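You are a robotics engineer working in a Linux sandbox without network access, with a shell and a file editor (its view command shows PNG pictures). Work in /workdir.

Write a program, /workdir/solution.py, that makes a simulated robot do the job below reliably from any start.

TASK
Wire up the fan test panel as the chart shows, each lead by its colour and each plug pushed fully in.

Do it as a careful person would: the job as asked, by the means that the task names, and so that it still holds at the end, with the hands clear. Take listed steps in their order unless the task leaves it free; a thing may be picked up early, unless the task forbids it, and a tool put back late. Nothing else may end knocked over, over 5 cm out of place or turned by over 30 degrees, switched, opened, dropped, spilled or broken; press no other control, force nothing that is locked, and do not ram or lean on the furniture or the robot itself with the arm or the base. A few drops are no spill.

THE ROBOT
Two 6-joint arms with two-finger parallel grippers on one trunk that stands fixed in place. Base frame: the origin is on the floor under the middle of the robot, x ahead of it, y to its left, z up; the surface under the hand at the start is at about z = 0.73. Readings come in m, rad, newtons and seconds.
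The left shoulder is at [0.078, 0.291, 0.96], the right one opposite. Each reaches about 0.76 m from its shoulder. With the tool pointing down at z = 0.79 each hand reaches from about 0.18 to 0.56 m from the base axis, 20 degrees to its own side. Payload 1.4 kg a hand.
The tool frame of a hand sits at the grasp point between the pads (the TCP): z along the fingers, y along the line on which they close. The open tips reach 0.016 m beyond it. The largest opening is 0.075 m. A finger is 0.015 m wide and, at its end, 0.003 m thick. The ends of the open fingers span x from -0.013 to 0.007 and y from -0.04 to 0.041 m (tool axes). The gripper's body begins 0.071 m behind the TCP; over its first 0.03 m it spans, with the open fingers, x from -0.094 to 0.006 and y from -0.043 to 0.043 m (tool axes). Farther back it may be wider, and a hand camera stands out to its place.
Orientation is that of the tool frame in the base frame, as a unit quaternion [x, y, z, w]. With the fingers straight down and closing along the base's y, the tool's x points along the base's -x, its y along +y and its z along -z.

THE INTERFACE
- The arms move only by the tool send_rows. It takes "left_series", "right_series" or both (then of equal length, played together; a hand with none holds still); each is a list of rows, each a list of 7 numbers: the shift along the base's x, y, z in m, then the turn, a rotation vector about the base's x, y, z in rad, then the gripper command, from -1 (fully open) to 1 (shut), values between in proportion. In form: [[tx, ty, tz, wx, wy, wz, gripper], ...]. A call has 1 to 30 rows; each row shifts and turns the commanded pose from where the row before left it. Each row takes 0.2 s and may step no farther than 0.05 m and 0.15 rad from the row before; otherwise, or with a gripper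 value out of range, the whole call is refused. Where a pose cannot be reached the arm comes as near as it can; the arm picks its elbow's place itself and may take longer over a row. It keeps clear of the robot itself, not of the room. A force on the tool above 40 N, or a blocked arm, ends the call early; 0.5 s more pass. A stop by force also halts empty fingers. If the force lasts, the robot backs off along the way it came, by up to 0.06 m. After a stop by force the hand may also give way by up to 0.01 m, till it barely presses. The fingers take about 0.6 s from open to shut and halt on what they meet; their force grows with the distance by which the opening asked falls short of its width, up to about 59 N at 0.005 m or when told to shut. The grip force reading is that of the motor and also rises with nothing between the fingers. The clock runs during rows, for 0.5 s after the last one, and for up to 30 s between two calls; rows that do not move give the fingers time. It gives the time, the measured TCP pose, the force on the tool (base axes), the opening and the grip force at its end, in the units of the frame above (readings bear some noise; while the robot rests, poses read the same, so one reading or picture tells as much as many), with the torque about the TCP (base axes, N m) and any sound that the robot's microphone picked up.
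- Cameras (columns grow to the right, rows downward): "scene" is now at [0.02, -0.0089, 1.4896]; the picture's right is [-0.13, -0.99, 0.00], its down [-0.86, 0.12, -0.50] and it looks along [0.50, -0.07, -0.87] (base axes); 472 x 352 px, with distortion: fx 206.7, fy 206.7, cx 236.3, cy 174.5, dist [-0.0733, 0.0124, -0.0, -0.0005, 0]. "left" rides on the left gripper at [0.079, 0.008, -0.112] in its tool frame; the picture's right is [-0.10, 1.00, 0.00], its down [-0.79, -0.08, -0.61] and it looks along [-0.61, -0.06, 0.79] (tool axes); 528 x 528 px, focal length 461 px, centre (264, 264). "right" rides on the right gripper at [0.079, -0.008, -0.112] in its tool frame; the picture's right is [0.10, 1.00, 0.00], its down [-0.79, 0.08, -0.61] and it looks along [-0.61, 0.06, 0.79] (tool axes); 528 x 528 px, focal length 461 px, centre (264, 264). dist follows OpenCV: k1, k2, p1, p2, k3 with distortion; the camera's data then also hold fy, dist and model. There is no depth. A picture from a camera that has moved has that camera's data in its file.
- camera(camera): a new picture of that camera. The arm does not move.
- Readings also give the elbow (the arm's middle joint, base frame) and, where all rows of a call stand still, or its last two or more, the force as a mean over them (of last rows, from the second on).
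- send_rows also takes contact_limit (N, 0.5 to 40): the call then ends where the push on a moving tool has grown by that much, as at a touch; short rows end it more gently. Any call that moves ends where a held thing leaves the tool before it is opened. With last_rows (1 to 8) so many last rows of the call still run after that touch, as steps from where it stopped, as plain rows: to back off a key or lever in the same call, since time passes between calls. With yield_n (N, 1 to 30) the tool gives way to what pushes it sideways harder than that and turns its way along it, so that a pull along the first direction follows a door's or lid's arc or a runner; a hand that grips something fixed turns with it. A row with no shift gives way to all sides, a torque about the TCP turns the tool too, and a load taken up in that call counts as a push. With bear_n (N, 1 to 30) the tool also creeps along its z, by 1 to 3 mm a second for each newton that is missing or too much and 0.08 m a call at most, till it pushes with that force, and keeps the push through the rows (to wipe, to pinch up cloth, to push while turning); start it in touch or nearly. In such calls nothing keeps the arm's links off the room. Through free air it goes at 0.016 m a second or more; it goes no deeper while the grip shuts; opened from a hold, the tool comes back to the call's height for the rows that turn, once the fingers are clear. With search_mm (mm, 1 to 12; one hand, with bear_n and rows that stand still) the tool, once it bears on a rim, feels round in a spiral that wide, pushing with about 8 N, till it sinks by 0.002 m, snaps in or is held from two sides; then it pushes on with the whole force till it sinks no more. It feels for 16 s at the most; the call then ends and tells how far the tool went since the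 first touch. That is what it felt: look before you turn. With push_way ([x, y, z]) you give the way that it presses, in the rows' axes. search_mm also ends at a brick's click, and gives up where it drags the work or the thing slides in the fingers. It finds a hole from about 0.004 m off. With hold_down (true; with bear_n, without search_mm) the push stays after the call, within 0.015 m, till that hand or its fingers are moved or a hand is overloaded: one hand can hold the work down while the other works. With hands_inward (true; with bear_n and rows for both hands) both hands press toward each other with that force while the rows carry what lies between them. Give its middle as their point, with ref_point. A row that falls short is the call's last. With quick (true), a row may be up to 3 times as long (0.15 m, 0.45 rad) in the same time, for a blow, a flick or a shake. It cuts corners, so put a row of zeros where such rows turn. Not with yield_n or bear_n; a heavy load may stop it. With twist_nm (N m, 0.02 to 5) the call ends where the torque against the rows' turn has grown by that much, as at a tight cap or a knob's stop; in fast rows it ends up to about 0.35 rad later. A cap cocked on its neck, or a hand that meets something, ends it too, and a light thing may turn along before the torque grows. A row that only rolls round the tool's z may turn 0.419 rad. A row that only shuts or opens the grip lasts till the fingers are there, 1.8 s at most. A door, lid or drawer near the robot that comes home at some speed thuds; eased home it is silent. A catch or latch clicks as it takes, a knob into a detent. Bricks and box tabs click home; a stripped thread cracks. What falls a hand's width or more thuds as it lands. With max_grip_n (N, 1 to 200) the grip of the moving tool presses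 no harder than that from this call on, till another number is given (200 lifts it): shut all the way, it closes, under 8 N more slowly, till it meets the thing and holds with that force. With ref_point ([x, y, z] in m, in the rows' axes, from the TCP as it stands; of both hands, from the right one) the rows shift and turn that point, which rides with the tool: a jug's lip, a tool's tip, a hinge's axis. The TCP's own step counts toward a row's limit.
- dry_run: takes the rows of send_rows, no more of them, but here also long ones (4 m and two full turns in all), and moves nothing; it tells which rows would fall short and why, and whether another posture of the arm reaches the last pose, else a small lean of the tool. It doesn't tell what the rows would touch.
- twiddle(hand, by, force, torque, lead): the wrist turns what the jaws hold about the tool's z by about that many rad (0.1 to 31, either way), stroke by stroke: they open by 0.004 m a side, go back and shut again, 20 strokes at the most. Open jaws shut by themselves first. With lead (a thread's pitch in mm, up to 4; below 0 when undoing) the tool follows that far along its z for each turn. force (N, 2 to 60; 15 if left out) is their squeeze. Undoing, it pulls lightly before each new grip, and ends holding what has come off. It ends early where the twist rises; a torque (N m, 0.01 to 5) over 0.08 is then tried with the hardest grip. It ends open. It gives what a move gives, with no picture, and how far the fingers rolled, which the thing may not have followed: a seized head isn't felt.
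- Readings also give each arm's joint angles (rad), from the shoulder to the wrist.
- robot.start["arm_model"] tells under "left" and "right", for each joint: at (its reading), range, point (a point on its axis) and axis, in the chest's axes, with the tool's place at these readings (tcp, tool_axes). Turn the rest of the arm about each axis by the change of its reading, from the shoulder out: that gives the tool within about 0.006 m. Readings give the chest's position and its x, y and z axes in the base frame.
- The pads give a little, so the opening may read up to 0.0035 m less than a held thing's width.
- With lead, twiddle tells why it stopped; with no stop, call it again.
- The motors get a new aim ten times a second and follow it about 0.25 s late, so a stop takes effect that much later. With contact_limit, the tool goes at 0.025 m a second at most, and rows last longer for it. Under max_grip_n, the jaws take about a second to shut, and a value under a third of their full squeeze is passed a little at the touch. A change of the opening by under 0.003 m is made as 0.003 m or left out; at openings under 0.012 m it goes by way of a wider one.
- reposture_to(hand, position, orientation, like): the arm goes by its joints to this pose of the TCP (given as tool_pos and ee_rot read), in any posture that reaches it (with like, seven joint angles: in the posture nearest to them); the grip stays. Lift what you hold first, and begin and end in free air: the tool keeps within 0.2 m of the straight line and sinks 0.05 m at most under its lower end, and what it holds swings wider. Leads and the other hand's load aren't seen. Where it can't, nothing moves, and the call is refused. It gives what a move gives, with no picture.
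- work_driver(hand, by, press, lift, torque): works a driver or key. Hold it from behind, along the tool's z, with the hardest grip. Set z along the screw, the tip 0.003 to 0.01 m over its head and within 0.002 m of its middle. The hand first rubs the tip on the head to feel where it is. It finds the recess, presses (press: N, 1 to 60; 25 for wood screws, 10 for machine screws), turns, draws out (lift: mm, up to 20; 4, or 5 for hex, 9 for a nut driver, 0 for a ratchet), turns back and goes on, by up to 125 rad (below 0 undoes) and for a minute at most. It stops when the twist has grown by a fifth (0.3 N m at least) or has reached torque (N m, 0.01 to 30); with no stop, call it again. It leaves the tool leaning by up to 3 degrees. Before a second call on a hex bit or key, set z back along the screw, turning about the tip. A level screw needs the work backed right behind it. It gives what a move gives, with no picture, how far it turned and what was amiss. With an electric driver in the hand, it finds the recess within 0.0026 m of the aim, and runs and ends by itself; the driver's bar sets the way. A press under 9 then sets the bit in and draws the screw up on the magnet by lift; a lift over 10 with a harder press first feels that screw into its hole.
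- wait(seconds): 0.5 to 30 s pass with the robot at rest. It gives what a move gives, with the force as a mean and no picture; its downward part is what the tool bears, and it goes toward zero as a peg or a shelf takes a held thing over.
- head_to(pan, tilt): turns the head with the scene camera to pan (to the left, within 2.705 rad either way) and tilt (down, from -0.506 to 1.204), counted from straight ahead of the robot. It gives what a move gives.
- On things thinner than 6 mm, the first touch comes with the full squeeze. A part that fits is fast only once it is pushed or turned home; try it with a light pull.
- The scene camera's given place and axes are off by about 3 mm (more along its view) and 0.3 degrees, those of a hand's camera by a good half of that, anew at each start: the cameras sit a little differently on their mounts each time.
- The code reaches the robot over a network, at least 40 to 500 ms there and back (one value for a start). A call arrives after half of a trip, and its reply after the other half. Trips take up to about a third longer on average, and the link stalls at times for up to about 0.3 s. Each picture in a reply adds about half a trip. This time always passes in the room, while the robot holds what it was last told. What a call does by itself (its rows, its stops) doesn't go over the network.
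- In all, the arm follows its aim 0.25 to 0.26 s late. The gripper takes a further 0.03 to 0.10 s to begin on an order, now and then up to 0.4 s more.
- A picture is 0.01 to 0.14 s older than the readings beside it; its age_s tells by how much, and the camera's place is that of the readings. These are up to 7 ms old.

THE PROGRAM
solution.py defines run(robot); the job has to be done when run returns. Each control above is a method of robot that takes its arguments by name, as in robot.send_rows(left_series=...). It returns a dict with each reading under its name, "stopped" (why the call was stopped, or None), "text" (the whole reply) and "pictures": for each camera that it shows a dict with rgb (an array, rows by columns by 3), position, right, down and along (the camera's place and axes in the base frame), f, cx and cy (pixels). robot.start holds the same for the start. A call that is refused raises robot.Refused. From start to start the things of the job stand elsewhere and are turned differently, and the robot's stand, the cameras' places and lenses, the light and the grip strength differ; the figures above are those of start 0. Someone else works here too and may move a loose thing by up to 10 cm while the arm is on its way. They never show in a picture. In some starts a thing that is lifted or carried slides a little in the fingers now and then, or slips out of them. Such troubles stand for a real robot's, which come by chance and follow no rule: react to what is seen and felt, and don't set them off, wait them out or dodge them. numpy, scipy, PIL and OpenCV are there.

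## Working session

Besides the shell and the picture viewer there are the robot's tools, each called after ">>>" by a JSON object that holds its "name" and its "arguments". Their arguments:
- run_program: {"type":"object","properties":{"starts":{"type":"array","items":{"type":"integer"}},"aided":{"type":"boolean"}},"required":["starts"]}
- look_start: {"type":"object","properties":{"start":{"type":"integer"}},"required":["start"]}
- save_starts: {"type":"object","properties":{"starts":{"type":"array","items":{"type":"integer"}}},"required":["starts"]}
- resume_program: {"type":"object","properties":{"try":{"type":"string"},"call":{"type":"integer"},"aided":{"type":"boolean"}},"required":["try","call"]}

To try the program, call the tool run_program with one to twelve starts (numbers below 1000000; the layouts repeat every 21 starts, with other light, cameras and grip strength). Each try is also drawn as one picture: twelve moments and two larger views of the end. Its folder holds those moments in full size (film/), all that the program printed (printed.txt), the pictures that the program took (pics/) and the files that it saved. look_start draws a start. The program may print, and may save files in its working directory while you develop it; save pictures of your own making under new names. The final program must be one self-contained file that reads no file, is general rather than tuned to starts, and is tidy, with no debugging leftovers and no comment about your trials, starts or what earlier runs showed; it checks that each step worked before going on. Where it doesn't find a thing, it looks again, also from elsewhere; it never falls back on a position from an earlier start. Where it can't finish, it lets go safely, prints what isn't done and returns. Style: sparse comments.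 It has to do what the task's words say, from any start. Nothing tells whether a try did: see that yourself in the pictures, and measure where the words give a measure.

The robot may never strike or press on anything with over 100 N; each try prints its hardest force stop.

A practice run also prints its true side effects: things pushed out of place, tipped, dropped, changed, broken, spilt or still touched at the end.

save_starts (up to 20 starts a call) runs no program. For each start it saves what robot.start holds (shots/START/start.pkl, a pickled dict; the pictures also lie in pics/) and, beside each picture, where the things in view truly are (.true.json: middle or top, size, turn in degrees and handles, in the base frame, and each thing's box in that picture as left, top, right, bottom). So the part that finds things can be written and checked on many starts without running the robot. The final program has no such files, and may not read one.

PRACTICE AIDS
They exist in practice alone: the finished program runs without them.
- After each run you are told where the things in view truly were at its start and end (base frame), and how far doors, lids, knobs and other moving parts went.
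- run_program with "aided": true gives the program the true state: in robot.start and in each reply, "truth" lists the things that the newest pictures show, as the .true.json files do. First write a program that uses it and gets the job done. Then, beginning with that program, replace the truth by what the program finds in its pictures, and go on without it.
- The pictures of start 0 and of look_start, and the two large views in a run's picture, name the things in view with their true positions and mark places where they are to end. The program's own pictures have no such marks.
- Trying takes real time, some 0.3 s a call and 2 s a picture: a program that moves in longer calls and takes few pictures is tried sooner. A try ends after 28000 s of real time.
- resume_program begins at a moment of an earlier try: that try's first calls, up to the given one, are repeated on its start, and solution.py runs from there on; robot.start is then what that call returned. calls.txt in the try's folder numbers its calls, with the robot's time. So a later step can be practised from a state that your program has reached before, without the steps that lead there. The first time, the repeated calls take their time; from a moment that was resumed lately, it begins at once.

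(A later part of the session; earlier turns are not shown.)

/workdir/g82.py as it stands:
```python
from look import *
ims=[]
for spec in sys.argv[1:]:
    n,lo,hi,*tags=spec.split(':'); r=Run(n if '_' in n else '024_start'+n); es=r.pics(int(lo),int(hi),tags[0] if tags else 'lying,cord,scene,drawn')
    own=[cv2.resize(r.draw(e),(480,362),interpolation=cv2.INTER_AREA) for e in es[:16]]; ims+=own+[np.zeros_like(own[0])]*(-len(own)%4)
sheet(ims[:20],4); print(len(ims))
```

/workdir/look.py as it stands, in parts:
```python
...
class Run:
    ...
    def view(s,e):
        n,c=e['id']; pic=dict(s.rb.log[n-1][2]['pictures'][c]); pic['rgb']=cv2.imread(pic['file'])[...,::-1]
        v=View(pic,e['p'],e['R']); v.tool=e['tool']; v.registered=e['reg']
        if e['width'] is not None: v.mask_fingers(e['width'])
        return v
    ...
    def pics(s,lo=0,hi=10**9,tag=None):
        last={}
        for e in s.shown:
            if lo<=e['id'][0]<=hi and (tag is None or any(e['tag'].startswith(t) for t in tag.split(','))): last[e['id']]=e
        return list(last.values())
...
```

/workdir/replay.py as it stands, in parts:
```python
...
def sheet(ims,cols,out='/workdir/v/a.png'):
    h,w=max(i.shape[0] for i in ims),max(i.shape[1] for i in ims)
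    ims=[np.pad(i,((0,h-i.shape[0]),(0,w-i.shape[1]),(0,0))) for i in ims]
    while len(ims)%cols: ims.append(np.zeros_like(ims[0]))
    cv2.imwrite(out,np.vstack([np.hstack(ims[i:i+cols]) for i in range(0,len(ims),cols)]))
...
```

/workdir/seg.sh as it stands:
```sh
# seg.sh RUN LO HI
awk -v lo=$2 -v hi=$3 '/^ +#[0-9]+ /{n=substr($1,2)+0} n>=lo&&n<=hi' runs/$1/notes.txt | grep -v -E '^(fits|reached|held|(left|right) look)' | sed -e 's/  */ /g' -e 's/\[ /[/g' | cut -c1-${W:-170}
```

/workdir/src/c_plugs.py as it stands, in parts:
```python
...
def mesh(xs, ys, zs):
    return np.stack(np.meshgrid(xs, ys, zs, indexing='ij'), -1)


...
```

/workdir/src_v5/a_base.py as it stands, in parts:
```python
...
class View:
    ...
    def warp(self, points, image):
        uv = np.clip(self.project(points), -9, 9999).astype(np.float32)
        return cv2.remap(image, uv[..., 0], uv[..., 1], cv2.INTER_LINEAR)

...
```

View /workdir/v/a.png

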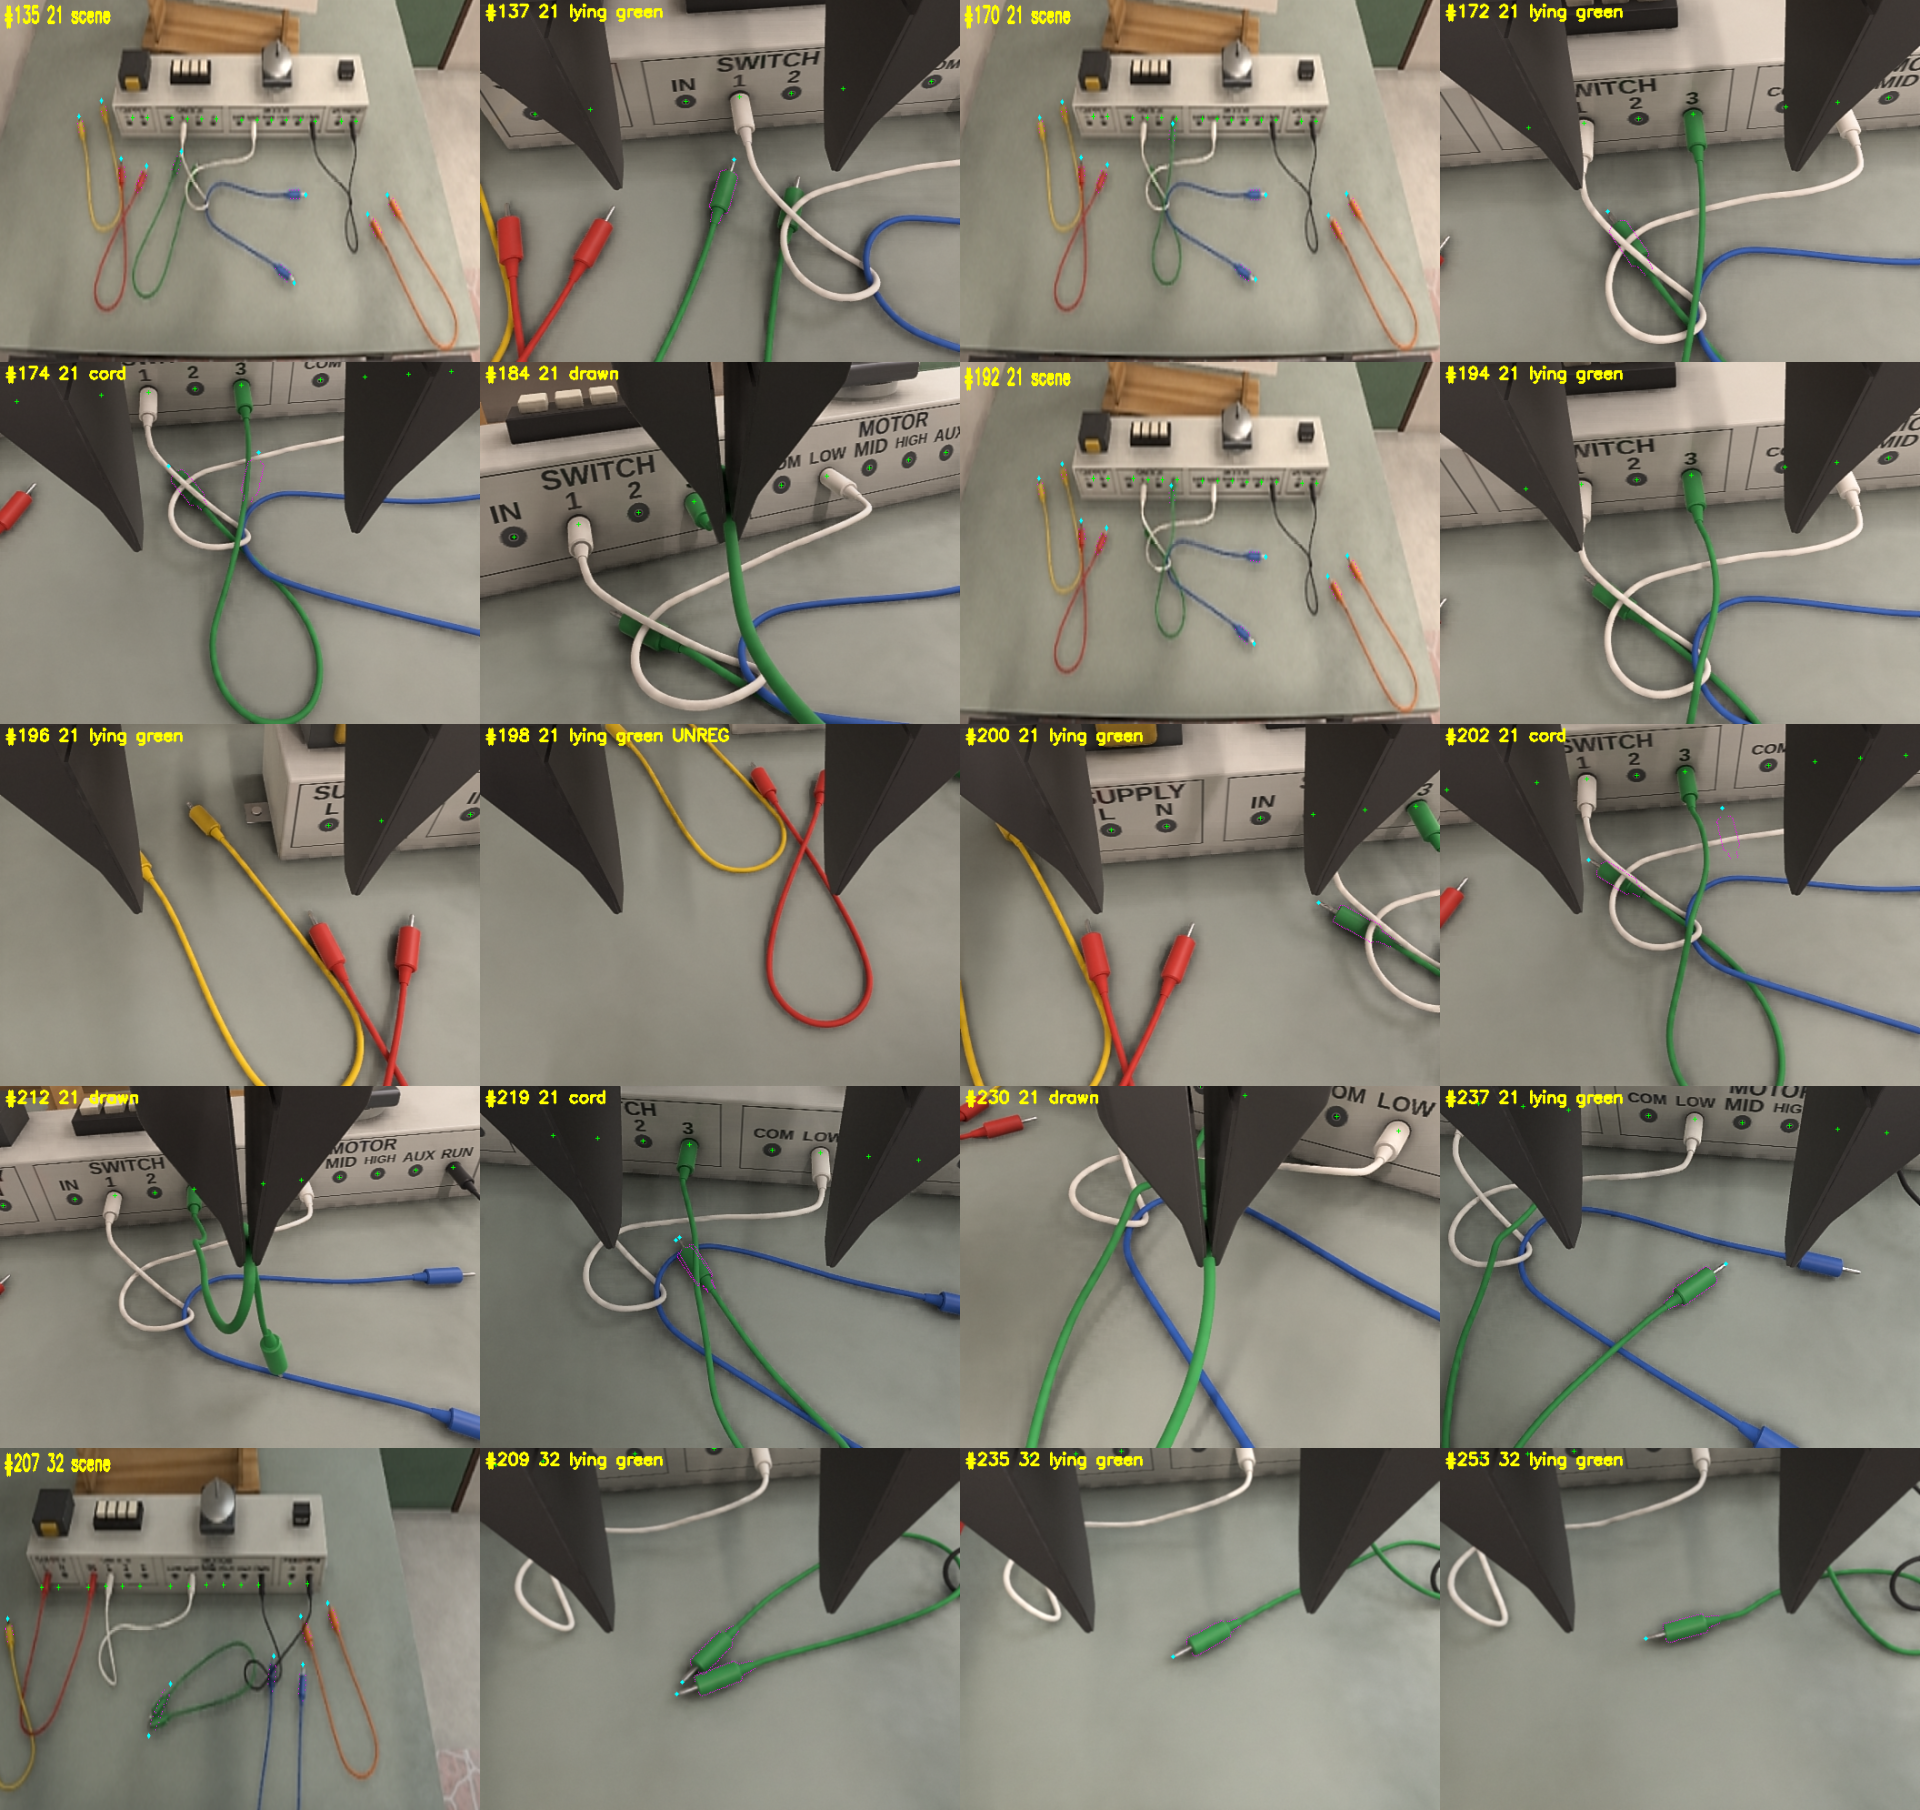

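```bash
cd /workdir && cat > g83.py <<'E'
import re,glob,numpy as np,collections,sys
NAMES = 'L N IN 1 2 3 COM LOW MID HIGH AUX RUN A B'.split()
SY = dict(zip(NAMES,[305, 265, 195, 155, 115, 75, 5, -35, -75, -115, -155, -195, -265, -305]))
rows=collections.defaultdict(list)
for d in sorted(glob.glob('runs/01[456]_*')+glob.glob('runs/02[4-9]_*')):
    plans=collections.defaultdict(list); found=None; cur=None
    for l in open(d+'/notes.txt'):
        w=l.split()
        if not w: continue
        if w[0]=='found': found=[np.array(x.split(),float) for x in re.findall(r'\[([^\]]*)\]',l)]
        if w[0]=='PLAN':
            p=np.array(l.split('[')[1].split(']')[0].split(),float); rest=l.split(']')[1].split()
            cur=dict(p=p,yaw=float(rest[0]),k=[x for x in rest[1:] if x in SY][0],found=found,ok=False,cord='by cord' in l,hoist=False); plans[w[1]].append(cur)
        if w[0]=='RESULT' and cur: cur['ok']=True
        if w[0]=='HOIST' and cur: cur['hoist']=True
    for c,ps in plans.items():
        a=ps[0]
        if not a['ok'] or len(ps)<2 or a['hoist']: continue
        o=[f for f in a['found'] if np.hypot(*(f[:2]-a['p'][:2]))>25]
        if not o: continue
        o=o[0]; side=a['p'][1]-o[1]; passes=side*(SY[a['k']]-o[1])<0; dist=np.hypot(o[0],o[1]-SY[a['k']])
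        b=ps[1]
        rows[c].append((passes,dist,'%s %s d%d: moved %d yaw %d->%d x %d steps %d%s'%(d[5:].replace('_start','/'),a['k'],dist,np.hypot(*(b['p'][:2]-o[:2]-15*np.array([np.cos(np.radians(b['yaw'])),np.sin(np.radians(b['yaw']))]))),o[3],b['yaw'],b['p'][0],len(ps)-1,'C'*b['cord']),len(ps)-1))
for c in sys.argv[1:]:
    for ps in (False,True):
        r=sorted([x for x in rows[c] if x[0]==ps],key=lambda x:x[1]); print(c,'passes' if ps else 'no pass',len(r),'mean steps %.2f'%np.mean([min(x[3],4) for x in r] or [0]))
        for x in (r if not ps else [x for x in r if x[3]>1]): print('    ',x[2])
E
python3 g83.py black white
```

```text
Traceback (most recent call last):
  File "/workdir/g83.py", line 13, in <module>
    cur=dict(p=p,yaw=float(rest[0]),k=[x for x in rest[1:] if x in SY][0],found=found,ok=False,cord='by cord' in l,hoist=False); plans[w[1]].append(cur)
                                      ~~~~~~~~~~~~~~~~~~~~~~~~~~~~~~~~^^^
IndexError: list index out of range
```

```bash
cd /workdir && sed -i "s/k=\[x for x in rest\[1:\] if x in SY\]\[0\]/k=([x for x in rest[1:] if x in SY]+['L'])[0]/; s/if w\[0\]=='RESULT' and cur: cur\['ok'\]=True/if w[0]=='RESULT' and cur: cur['ok']=True; cur['k']=w[1]/" g83.py && python3 g83.py black white
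```

```text
black no pass 6 mean steps 1.00
     015/0 RUN d247: moved 3 yaw 3->35 x -62 steps 1
     015/8 RUN d267: moved 1 yaw 17->16 x -66 steps 1
     015/1 B d275: moved 3 yaw 7->26 x -95 steps 1
     024/22 B d275: moved 4 yaw 7->27 x -95 steps 1
     016/10 B d279: moved 4 yaw -2->44 x -102 steps 1
     016/2 B d386: moved 10 yaw 154->46 x -67 steps 1
black passes 20 mean steps 1.55
     016/13 RUN d186: moved 11 yaw -9->54 x -80 steps 3C
     024/40 RUN d187: moved 5 yaw 2->19 x -106 steps 13
     024/37 RUN d193: moved 28 yaw -8->28 x -62 steps 4
     016/11 RUN d212: moved 38 yaw 20->31 x -63 steps 5
white no pass 12 mean steps 1.92
     016/2 LOW d70: moved 3 yaw 10->-16 x -53 steps 1
     014/2 LOW d126: moved 3 yaw 35->33 x -10 steps 28
     015/8 LOW d139: moved 0 yaw 18->21 x -45 steps 2
     014/5 LOW d154: moved 2 yaw 19->-11 x -51 steps 1
     015/7 LOW d159: moved 47 yaw 8->-24 x -32 steps 1
     015/0 LOW d192: moved 23 yaw 34->25 x -109 steps 2
     024/35 LOW d206: moved 20 yaw 28->-39 x -98 steps 3
     024/23 1 d265: moved 41 yaw 3->-19 x -18 steps 1
     016/5 1 d298: moved 11 yaw 34->-51 x -72 steps 1
     024/33 1 d313: moved 16 yaw 27->-44 x -54 steps 1
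     024/38 1 d319: moved 50 yaw 13->-28 x -65 steps 2C
     024/28 1 d338: moved 92 yaw 8->33 x -16 steps 29
white passes 13 mean steps 1.15
     024/39 LOW d113: moved 26 yaw 22->-44 x -64 steps 3
```

```bash
cd /workdir && cat > g84.py <<'E'
from look import *
import re
ims=[]
def rect(v,title):
    xs,ys=np.arange(0.04,-0.36,-0.002),np.arange(0.5,-0.5,-0.002)
    im=v.warp(mesh(xs,ys,0.005)[:,:,0],v.rgb)[...,::-1].astype(np.uint8).copy()
    cv2.putText(im,title,(3,195),0,0.5,(0,255,255),1); return im
for d in sys.argv[2:]:
    r=Run(d); es=r.pics(0,10**9,'scene')
    done=[];n=0
    for l in open(r.d+'/notes.txt'):
        w=l.split()
        if w and w[0][0]=='#': n=int(w[0][1:])
        if w and w[0]=='RESULT': done.append(n)
    for c in map(int,sys.argv[1].split(',')):
        e=next((e for e in es if c==0 or len(done)>=c and e['id'][0]>done[c-1]),es[-1])
        ims.append(rect(r.view(e),d.split('start')[1]+' #%d'%e['id'][0]))
sheet(ims,len(sys.argv[1].split(',')))
E
python3 g84.py 0,2,4,6 024_start21 024_start22 024_start23 024_start28 024_start29 024_start32 024_start33 024_start35
```

```text
(no output)
```

View /workdir/v/a.png

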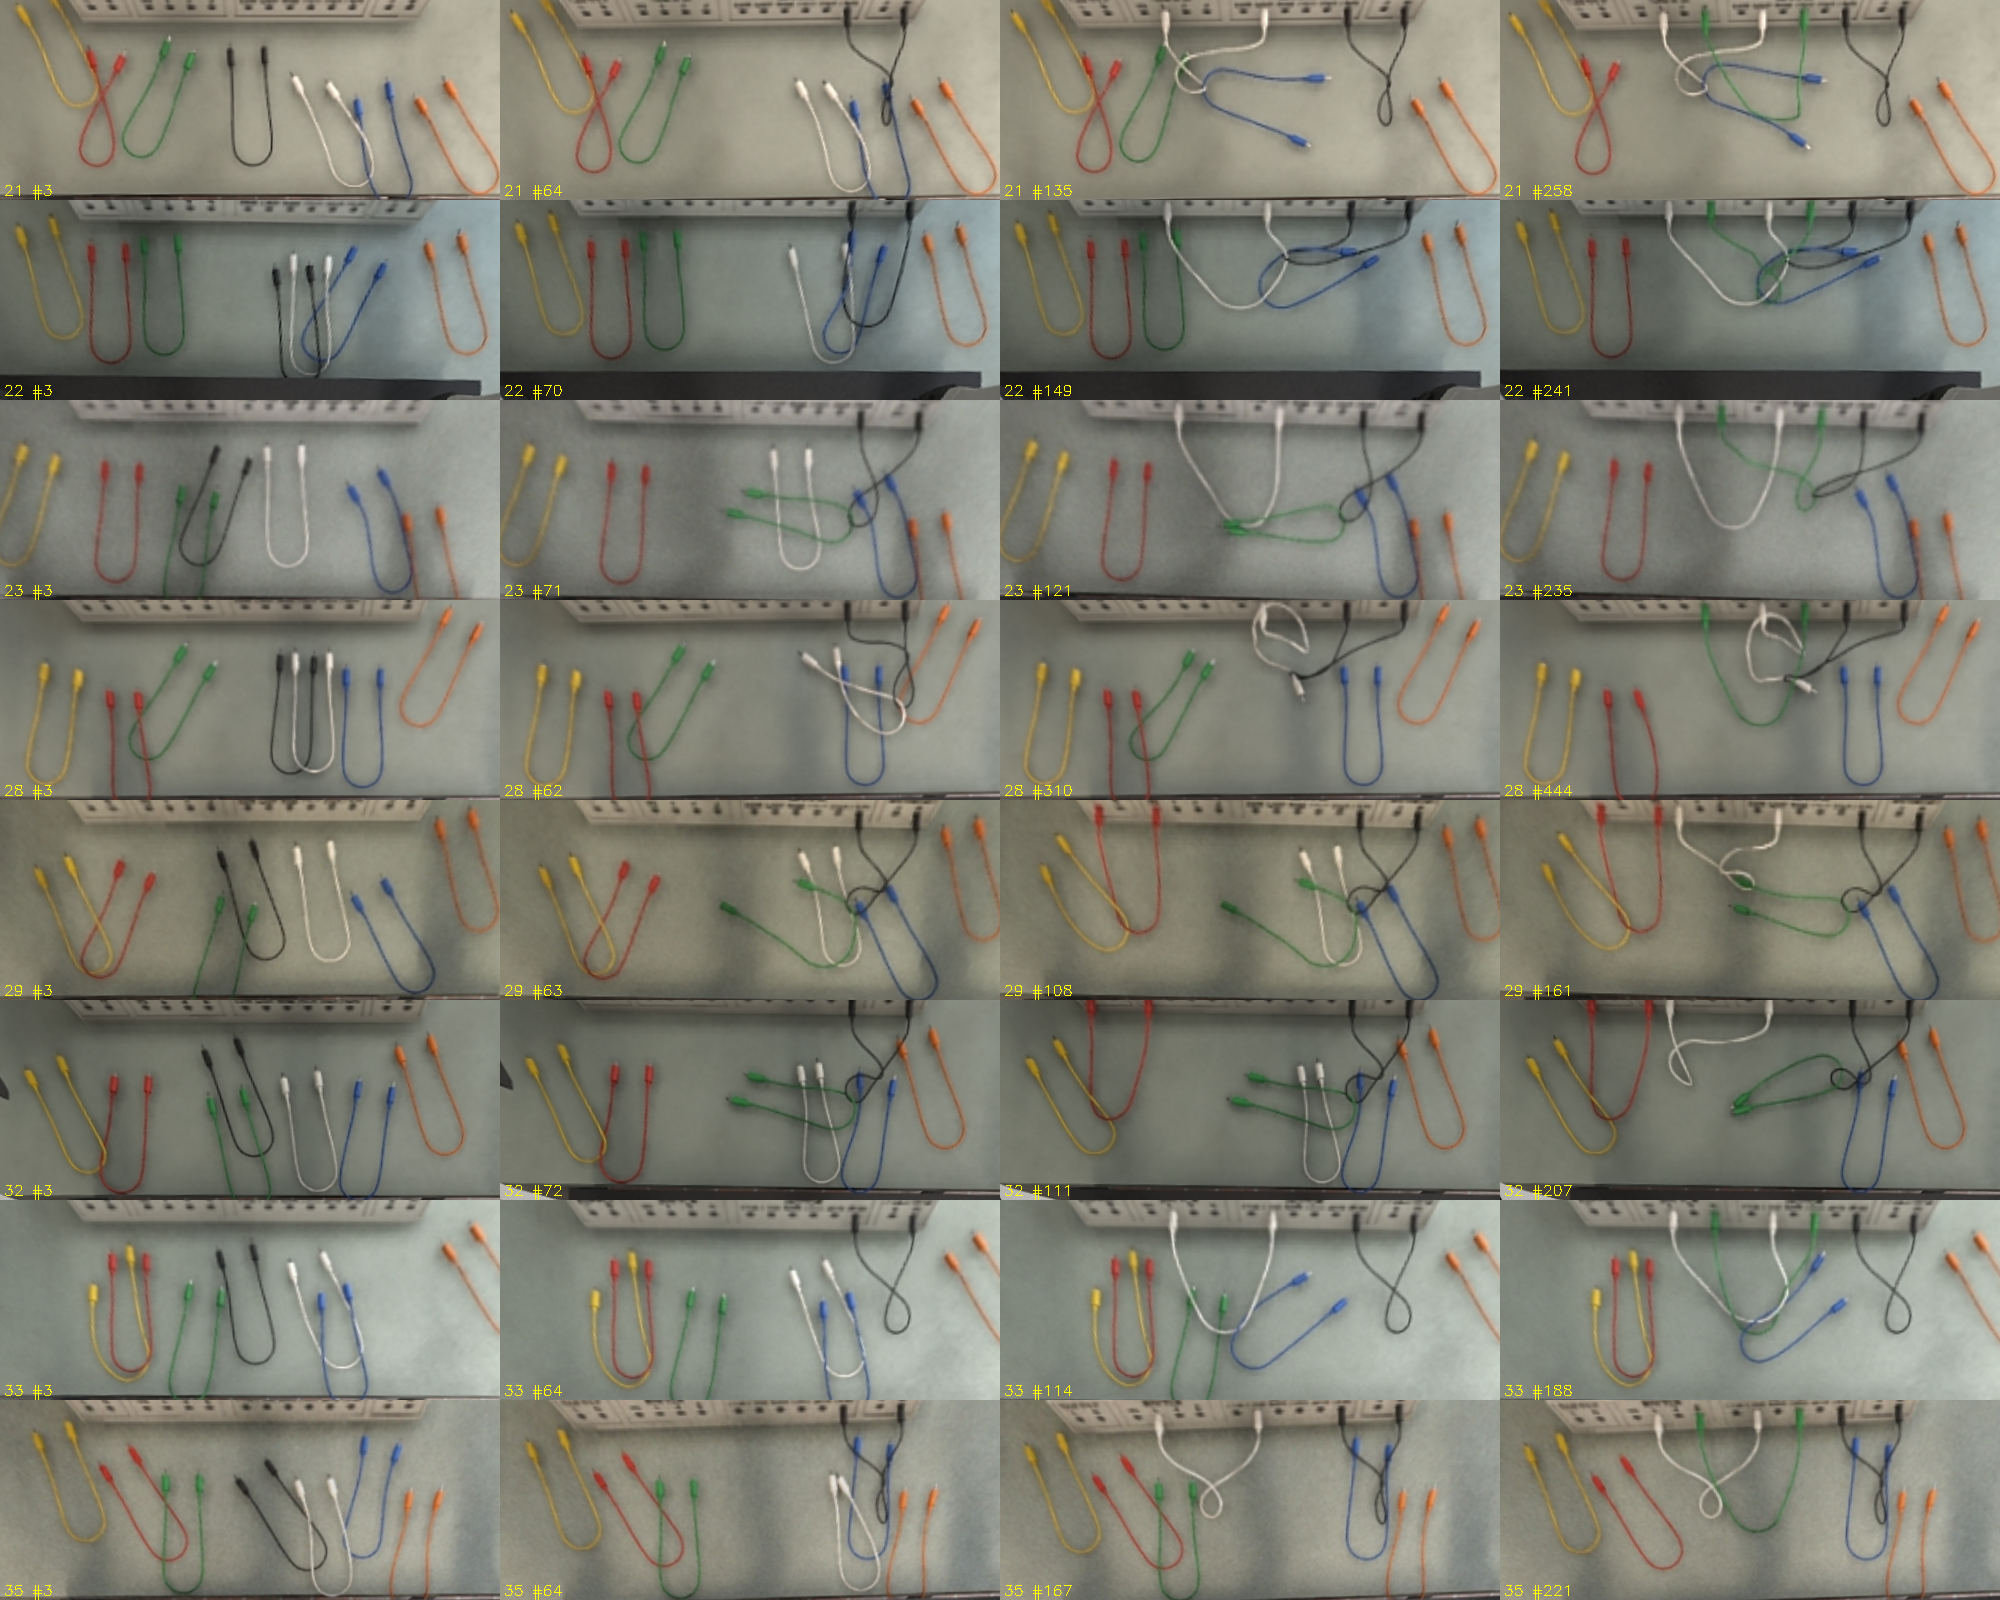

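```bash
cd /workdir && cat > g85.py <<'E'
import re,glob,sys
for d in sorted(glob.glob('runs/'+sys.argv[1])):
    n=0;cur=None
    for l in open(d+'/notes.txt'):
        w=l.split()
        if not w: continue
        if w[0][0]=='#': n=int(w[0][1:])
        if w[0]=='PLAN':
            if cur: print(cur)
            cur=None; plan=w[1]+' '+l.split(']')[1].split()[0]
        if w[0]=='HOLD' and float(w[3])!=0 and w[4]=='None': cur='%s #%d %s %s'%(d[5:],n,plan,' '.join(w[1:4])); first=True
        if cur:
            if w[0]=='fits' and first: cur+=' fit '+w[1][:4]+' '+w[2][:4]; first=False
            if w[0] in('SLID',): cur+=' SLID'+re.sub(r'\s+',' ',l[4:].strip())
            if w[0] in ('test','seat'): cur+=' '+w[0][0]
            if w[0] in ('MOVE','RESULT','SETBACK'): cur+=' '+' '.join(w[:1] if w[0]=='MOVE' else w[:6])
    if cur: print(cur)
E
python3 g85.py '024_*'
```

```text
024_start22 #196 green 27.630 left 0.593 0.600 fit 0.72 0.85 MOVE
024_start23 #442 blue 77.640 left 0.593 -0.300 fit 0.83 0.77 t s RESULT N True
024_start28 #102 white 46.702 left 0.593 -0.600 fit 0.72 0.86 MOVE
024_start28 #157 white 73.963 left 0.593 -0.300 SETBACK the plug is not where fit 0.60 0.90 SLID[ 0.74 -0.24 7. ] t t t t t t SETBACK the pin did not find
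024_start28 #279 white 107.072 left 0.593 -0.300 fit 0.68 0.75 t s s s RESULT LOW True
024_start28 #312 white -158.982 left 0.250 0.300 fit 0.60 0.65 MOVE SETBACK the lead is caught
024_start28 #761 white -122.830 left 0.593 0.300 SETBACK the plug is not where
024_start28 #906 white -163.968 left 0.000 0.600 SETBACK the plug is not where
024_start29 #163 green 74.329 left 0.593 -0.300 fit 0.84 0.84 t s RESULT 3 True
024_start35 #335 blue -6.872 left 0.593 -0.300 fit 0.82 0.82 t s s s s s RESULT N False SETBACK the plug did not go
024_start38 #280 red 96.866 left 0.593 -0.300 fit 0.86 0.89 t s RESULT L True
024_start38 #361 red 159.760 left 0.000 3.142 fit 0.43 0.92 SLID[ 3.2 -2.71 0.38] MOVE
024_start39 #345 blue -107.387 left 0.593 0.300 fit 0.85 0.88 t s RESULT N True
```

```bash
cd /workdir && for a in "32 158 207" "35 378 400" "37 70 104" "39 94 138"; do set -- $a; echo "== $a"; W=130 sh seg.sh 024_start$1 $2 $3 | grep -E '^(test|seat|touch|RESULT|SLID|TROUBLE|SETBACK|gaps|PUSH|HOLD|hover)'; done; python3 g82.py 32:172:200:held,inspect 35:380:401:held,lying 37:85:106:held,lying 39:110:140:held,lying
```

```text
== 32 158 207
HOLD left 0.593 0.000 None
hover 0.900 [-0. -0.03 -0.07] -0.629 tilt 8.878
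hover 0.838 [-1.36 -1.55 0. ] 0.868 tilt -0.000
hover 0.885 [1.3 1.45 -0. ] -0.823 tilt 8.968
touch [-0.22 -1.71 0.38]
touch [0.48 0.2 -0.1 ]
test 1 touched 0.477 tip [5.1 -2.74 -1.72] False
TROUBLE stopped in row 7 (left hand): the force on the tool passed its limit at 40 N (the readings are from after the stop); the c
seat 23 tip [5.15 -2.7 -2.04] 
seat 21 tip [5.8 -1.92 -2.78] 
TROUBLE stopped in row 7 (left hand): the force on the tool passed its limit at 40 N (the readings are from after the stop); the c
seat 27 tip [5.25 -1.18 -2.08] 
TROUBLE stopped in row 14 (left hand): the arm was blocked; the commanded pose is now the measured one []
seat 22 tip [4.97 -1.65 -2.17] 
TROUBLE stopped in row 8 (left hand): the force on the tool passed its limit at 40 N (the readings are from after the stop); the c
seat 31 tip [5.09 -1.93 -1.89] 
TROUBLE stopped in row 9 (left hand): the force on the tool passed its limit at 40 N (the readings are from after the stop); the c
seat 34 tip [9.94 -2.4 7.8 ] 
RESULT 1 False
gaps {'1': np.float64(3.8)}
PUSH AGAIN 1 0.004
seat 23 tip [14.6 0.11 0.57] snap
== 35 378 400
touch [13.22 -0.79 9.74]
test N touched 12.657 tip [11.44 0.01 3.39] False
TROUBLE stopped in row 8 (left hand): the force on the tool passed its limit at 40 N (the readings are from after the stop); the c
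seat 23 tip [10.89 -1.49 5.14] 
seat 21 tip [14.35 -1.43 4.59] 
TROUBLE stopped in row 8 (left hand): the force on the tool passed its limit at 40 N (the readings are from after the stop); the c
seat 27 tip [9.52 -1.96 4.29] 
TROUBLE stopped in row 15 (left hand): the arm was blocked; the commanded pose is now the measured one []
seat 22 tip [8.57 -1.98 4.98] 
TROUBLE stopped in row 8 (left hand): the force on the tool passed its limit at 45 N (the readings are from after the stop); the c
seat 31 tip [5.94 -2.39 14.7 ] 
RESULT N False
SETBACK the plug did not go in
== 37 70 104
HOLD right 0.593 0.000 None
hover 0.759 [-6.03 -4.31 -0.11] 0.494 tilt 6.696
hover 0.833 [1.92 5.14 -0. ] 0.520 tilt -0.000
SLID [-3.98 0.92 5.61]
touch [9.62 -0.65 7.06]
test B touched 9.964 tip [8.59 0.35 0.7 ] False
TROUBLE stopped in row 7 (right hand): the force on the tool passed its limit at 40 N (the readings are from after the stop); the 
seat 23 tip [5.04 -4.96 -3.01] 
seat 21 tip [8.49 -4.94 -4.96] 
TROUBLE stopped in row 7 (right hand): the force on the tool passed its limit at 40 N (the readings are from after the stop); the 
seat 27 tip [3.05 -11.66 -8.09] 
RESULT B False
SETBACK the plug did not go in
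== 39 94 138
HOLD left 0.593 0.000 None
hover 0.772 [-2.52 2.11 0.15] -0.849 tilt 5.838
touch [-2.16 -1.79 -3.07]
touch [-2.18 -0.59 -3.89]
test 1 touched -0.814 tip [2.71 0.52 -1.26] False
TROUBLE stopped in row 7 (left hand): the force on the tool passed its limit at 40 N (the readings are from after the stop); the c
seat 23 tip [3.18 -0.12 -0.43] 
seat 21 tip [4.6 -0.33 -0.38] 
TROUBLE stopped in row 8 (left hand): the force on the tool passed its limit at 40 N (the readings are from after the stop); the c
seat 27 tip [3.6 0.23 -0.64] 
TROUBLE stopped in row 12 (left hand): the arm was blocked; the commanded pose is now the measured one []
seat 22 tip [4.06 1.05 -0.68] 
TROUBLE stopped in row 8 (left hand): the force on the tool passed its limit at 40 N (the readings are from after the stop); the c
seat 31 tip [4.4 0.08 0.02] 
TROUBLE stopped in row 9 (left hand): the force on the tool passed its limit at 40 N (the readings are from after the stop); the c
seat 34 tip [4.88 0.18 5.75] 
RESULT 1 False
SETBACK the plug did not go in
20
```

View /workdir/v/a.png

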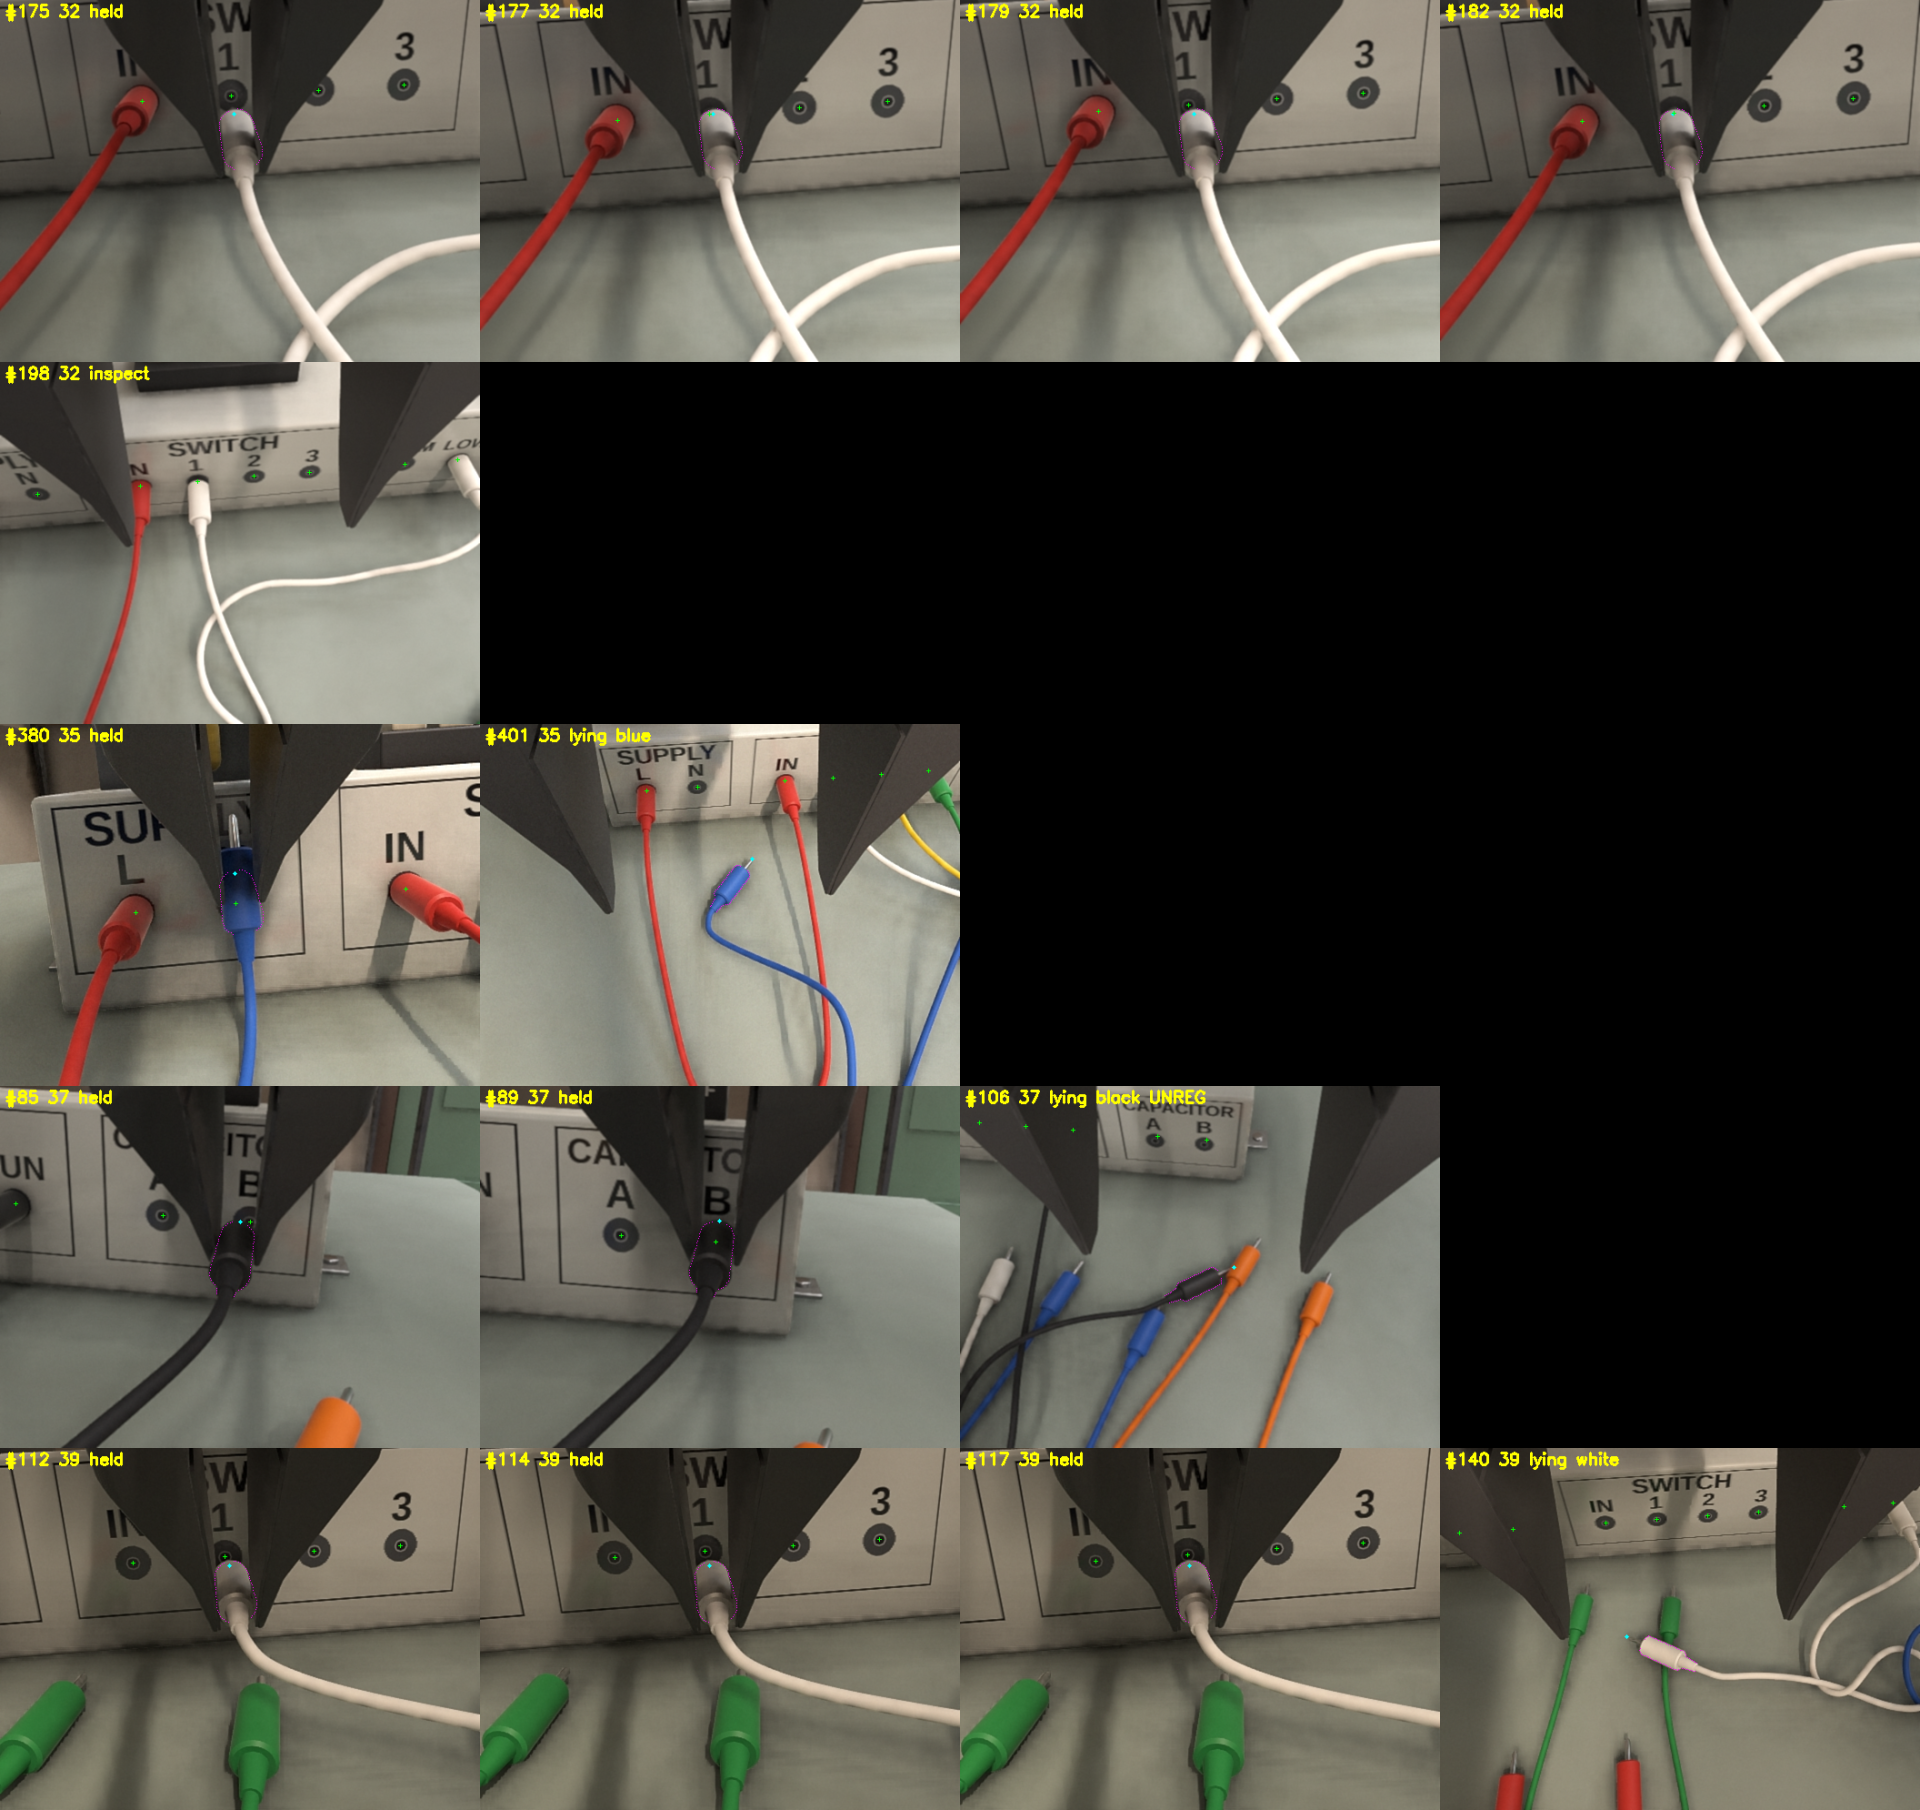

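```bash
cd /workdir && grep -A400 '#335 ' runs/024_start35/notes.txt | grep -E '^fits' | head -4 | cut -c1-120; grep -A200 '#70 ' runs/024_start37/notes.txt | grep -E '^fits' | head -4| cut -c1-120; python3 g82.py 38:275:378:lying,cord,scene 33:215:290:lying,cord
```

```text
fits 0.824 0.824 [ 1.57 -1.36  1.78]
fits 0.553 0.628 [ 6.38 -0.3   0.09]
fits 0.526 0.565 [ 6.54 -0.22  0.41]
fits 0.921 0.872 [-0.25 -1.35  0.08]
fits 0.543 0.774 [-3.28 -0.82  6.9 ]
fits 0.455 0.833 [-3.98  0.92  5.61]
fits 0.860 0.885 [-0.72  0.08  1.27]
fits 0.805 0.738 [ 0.42  0.48 -0.06]
20
```

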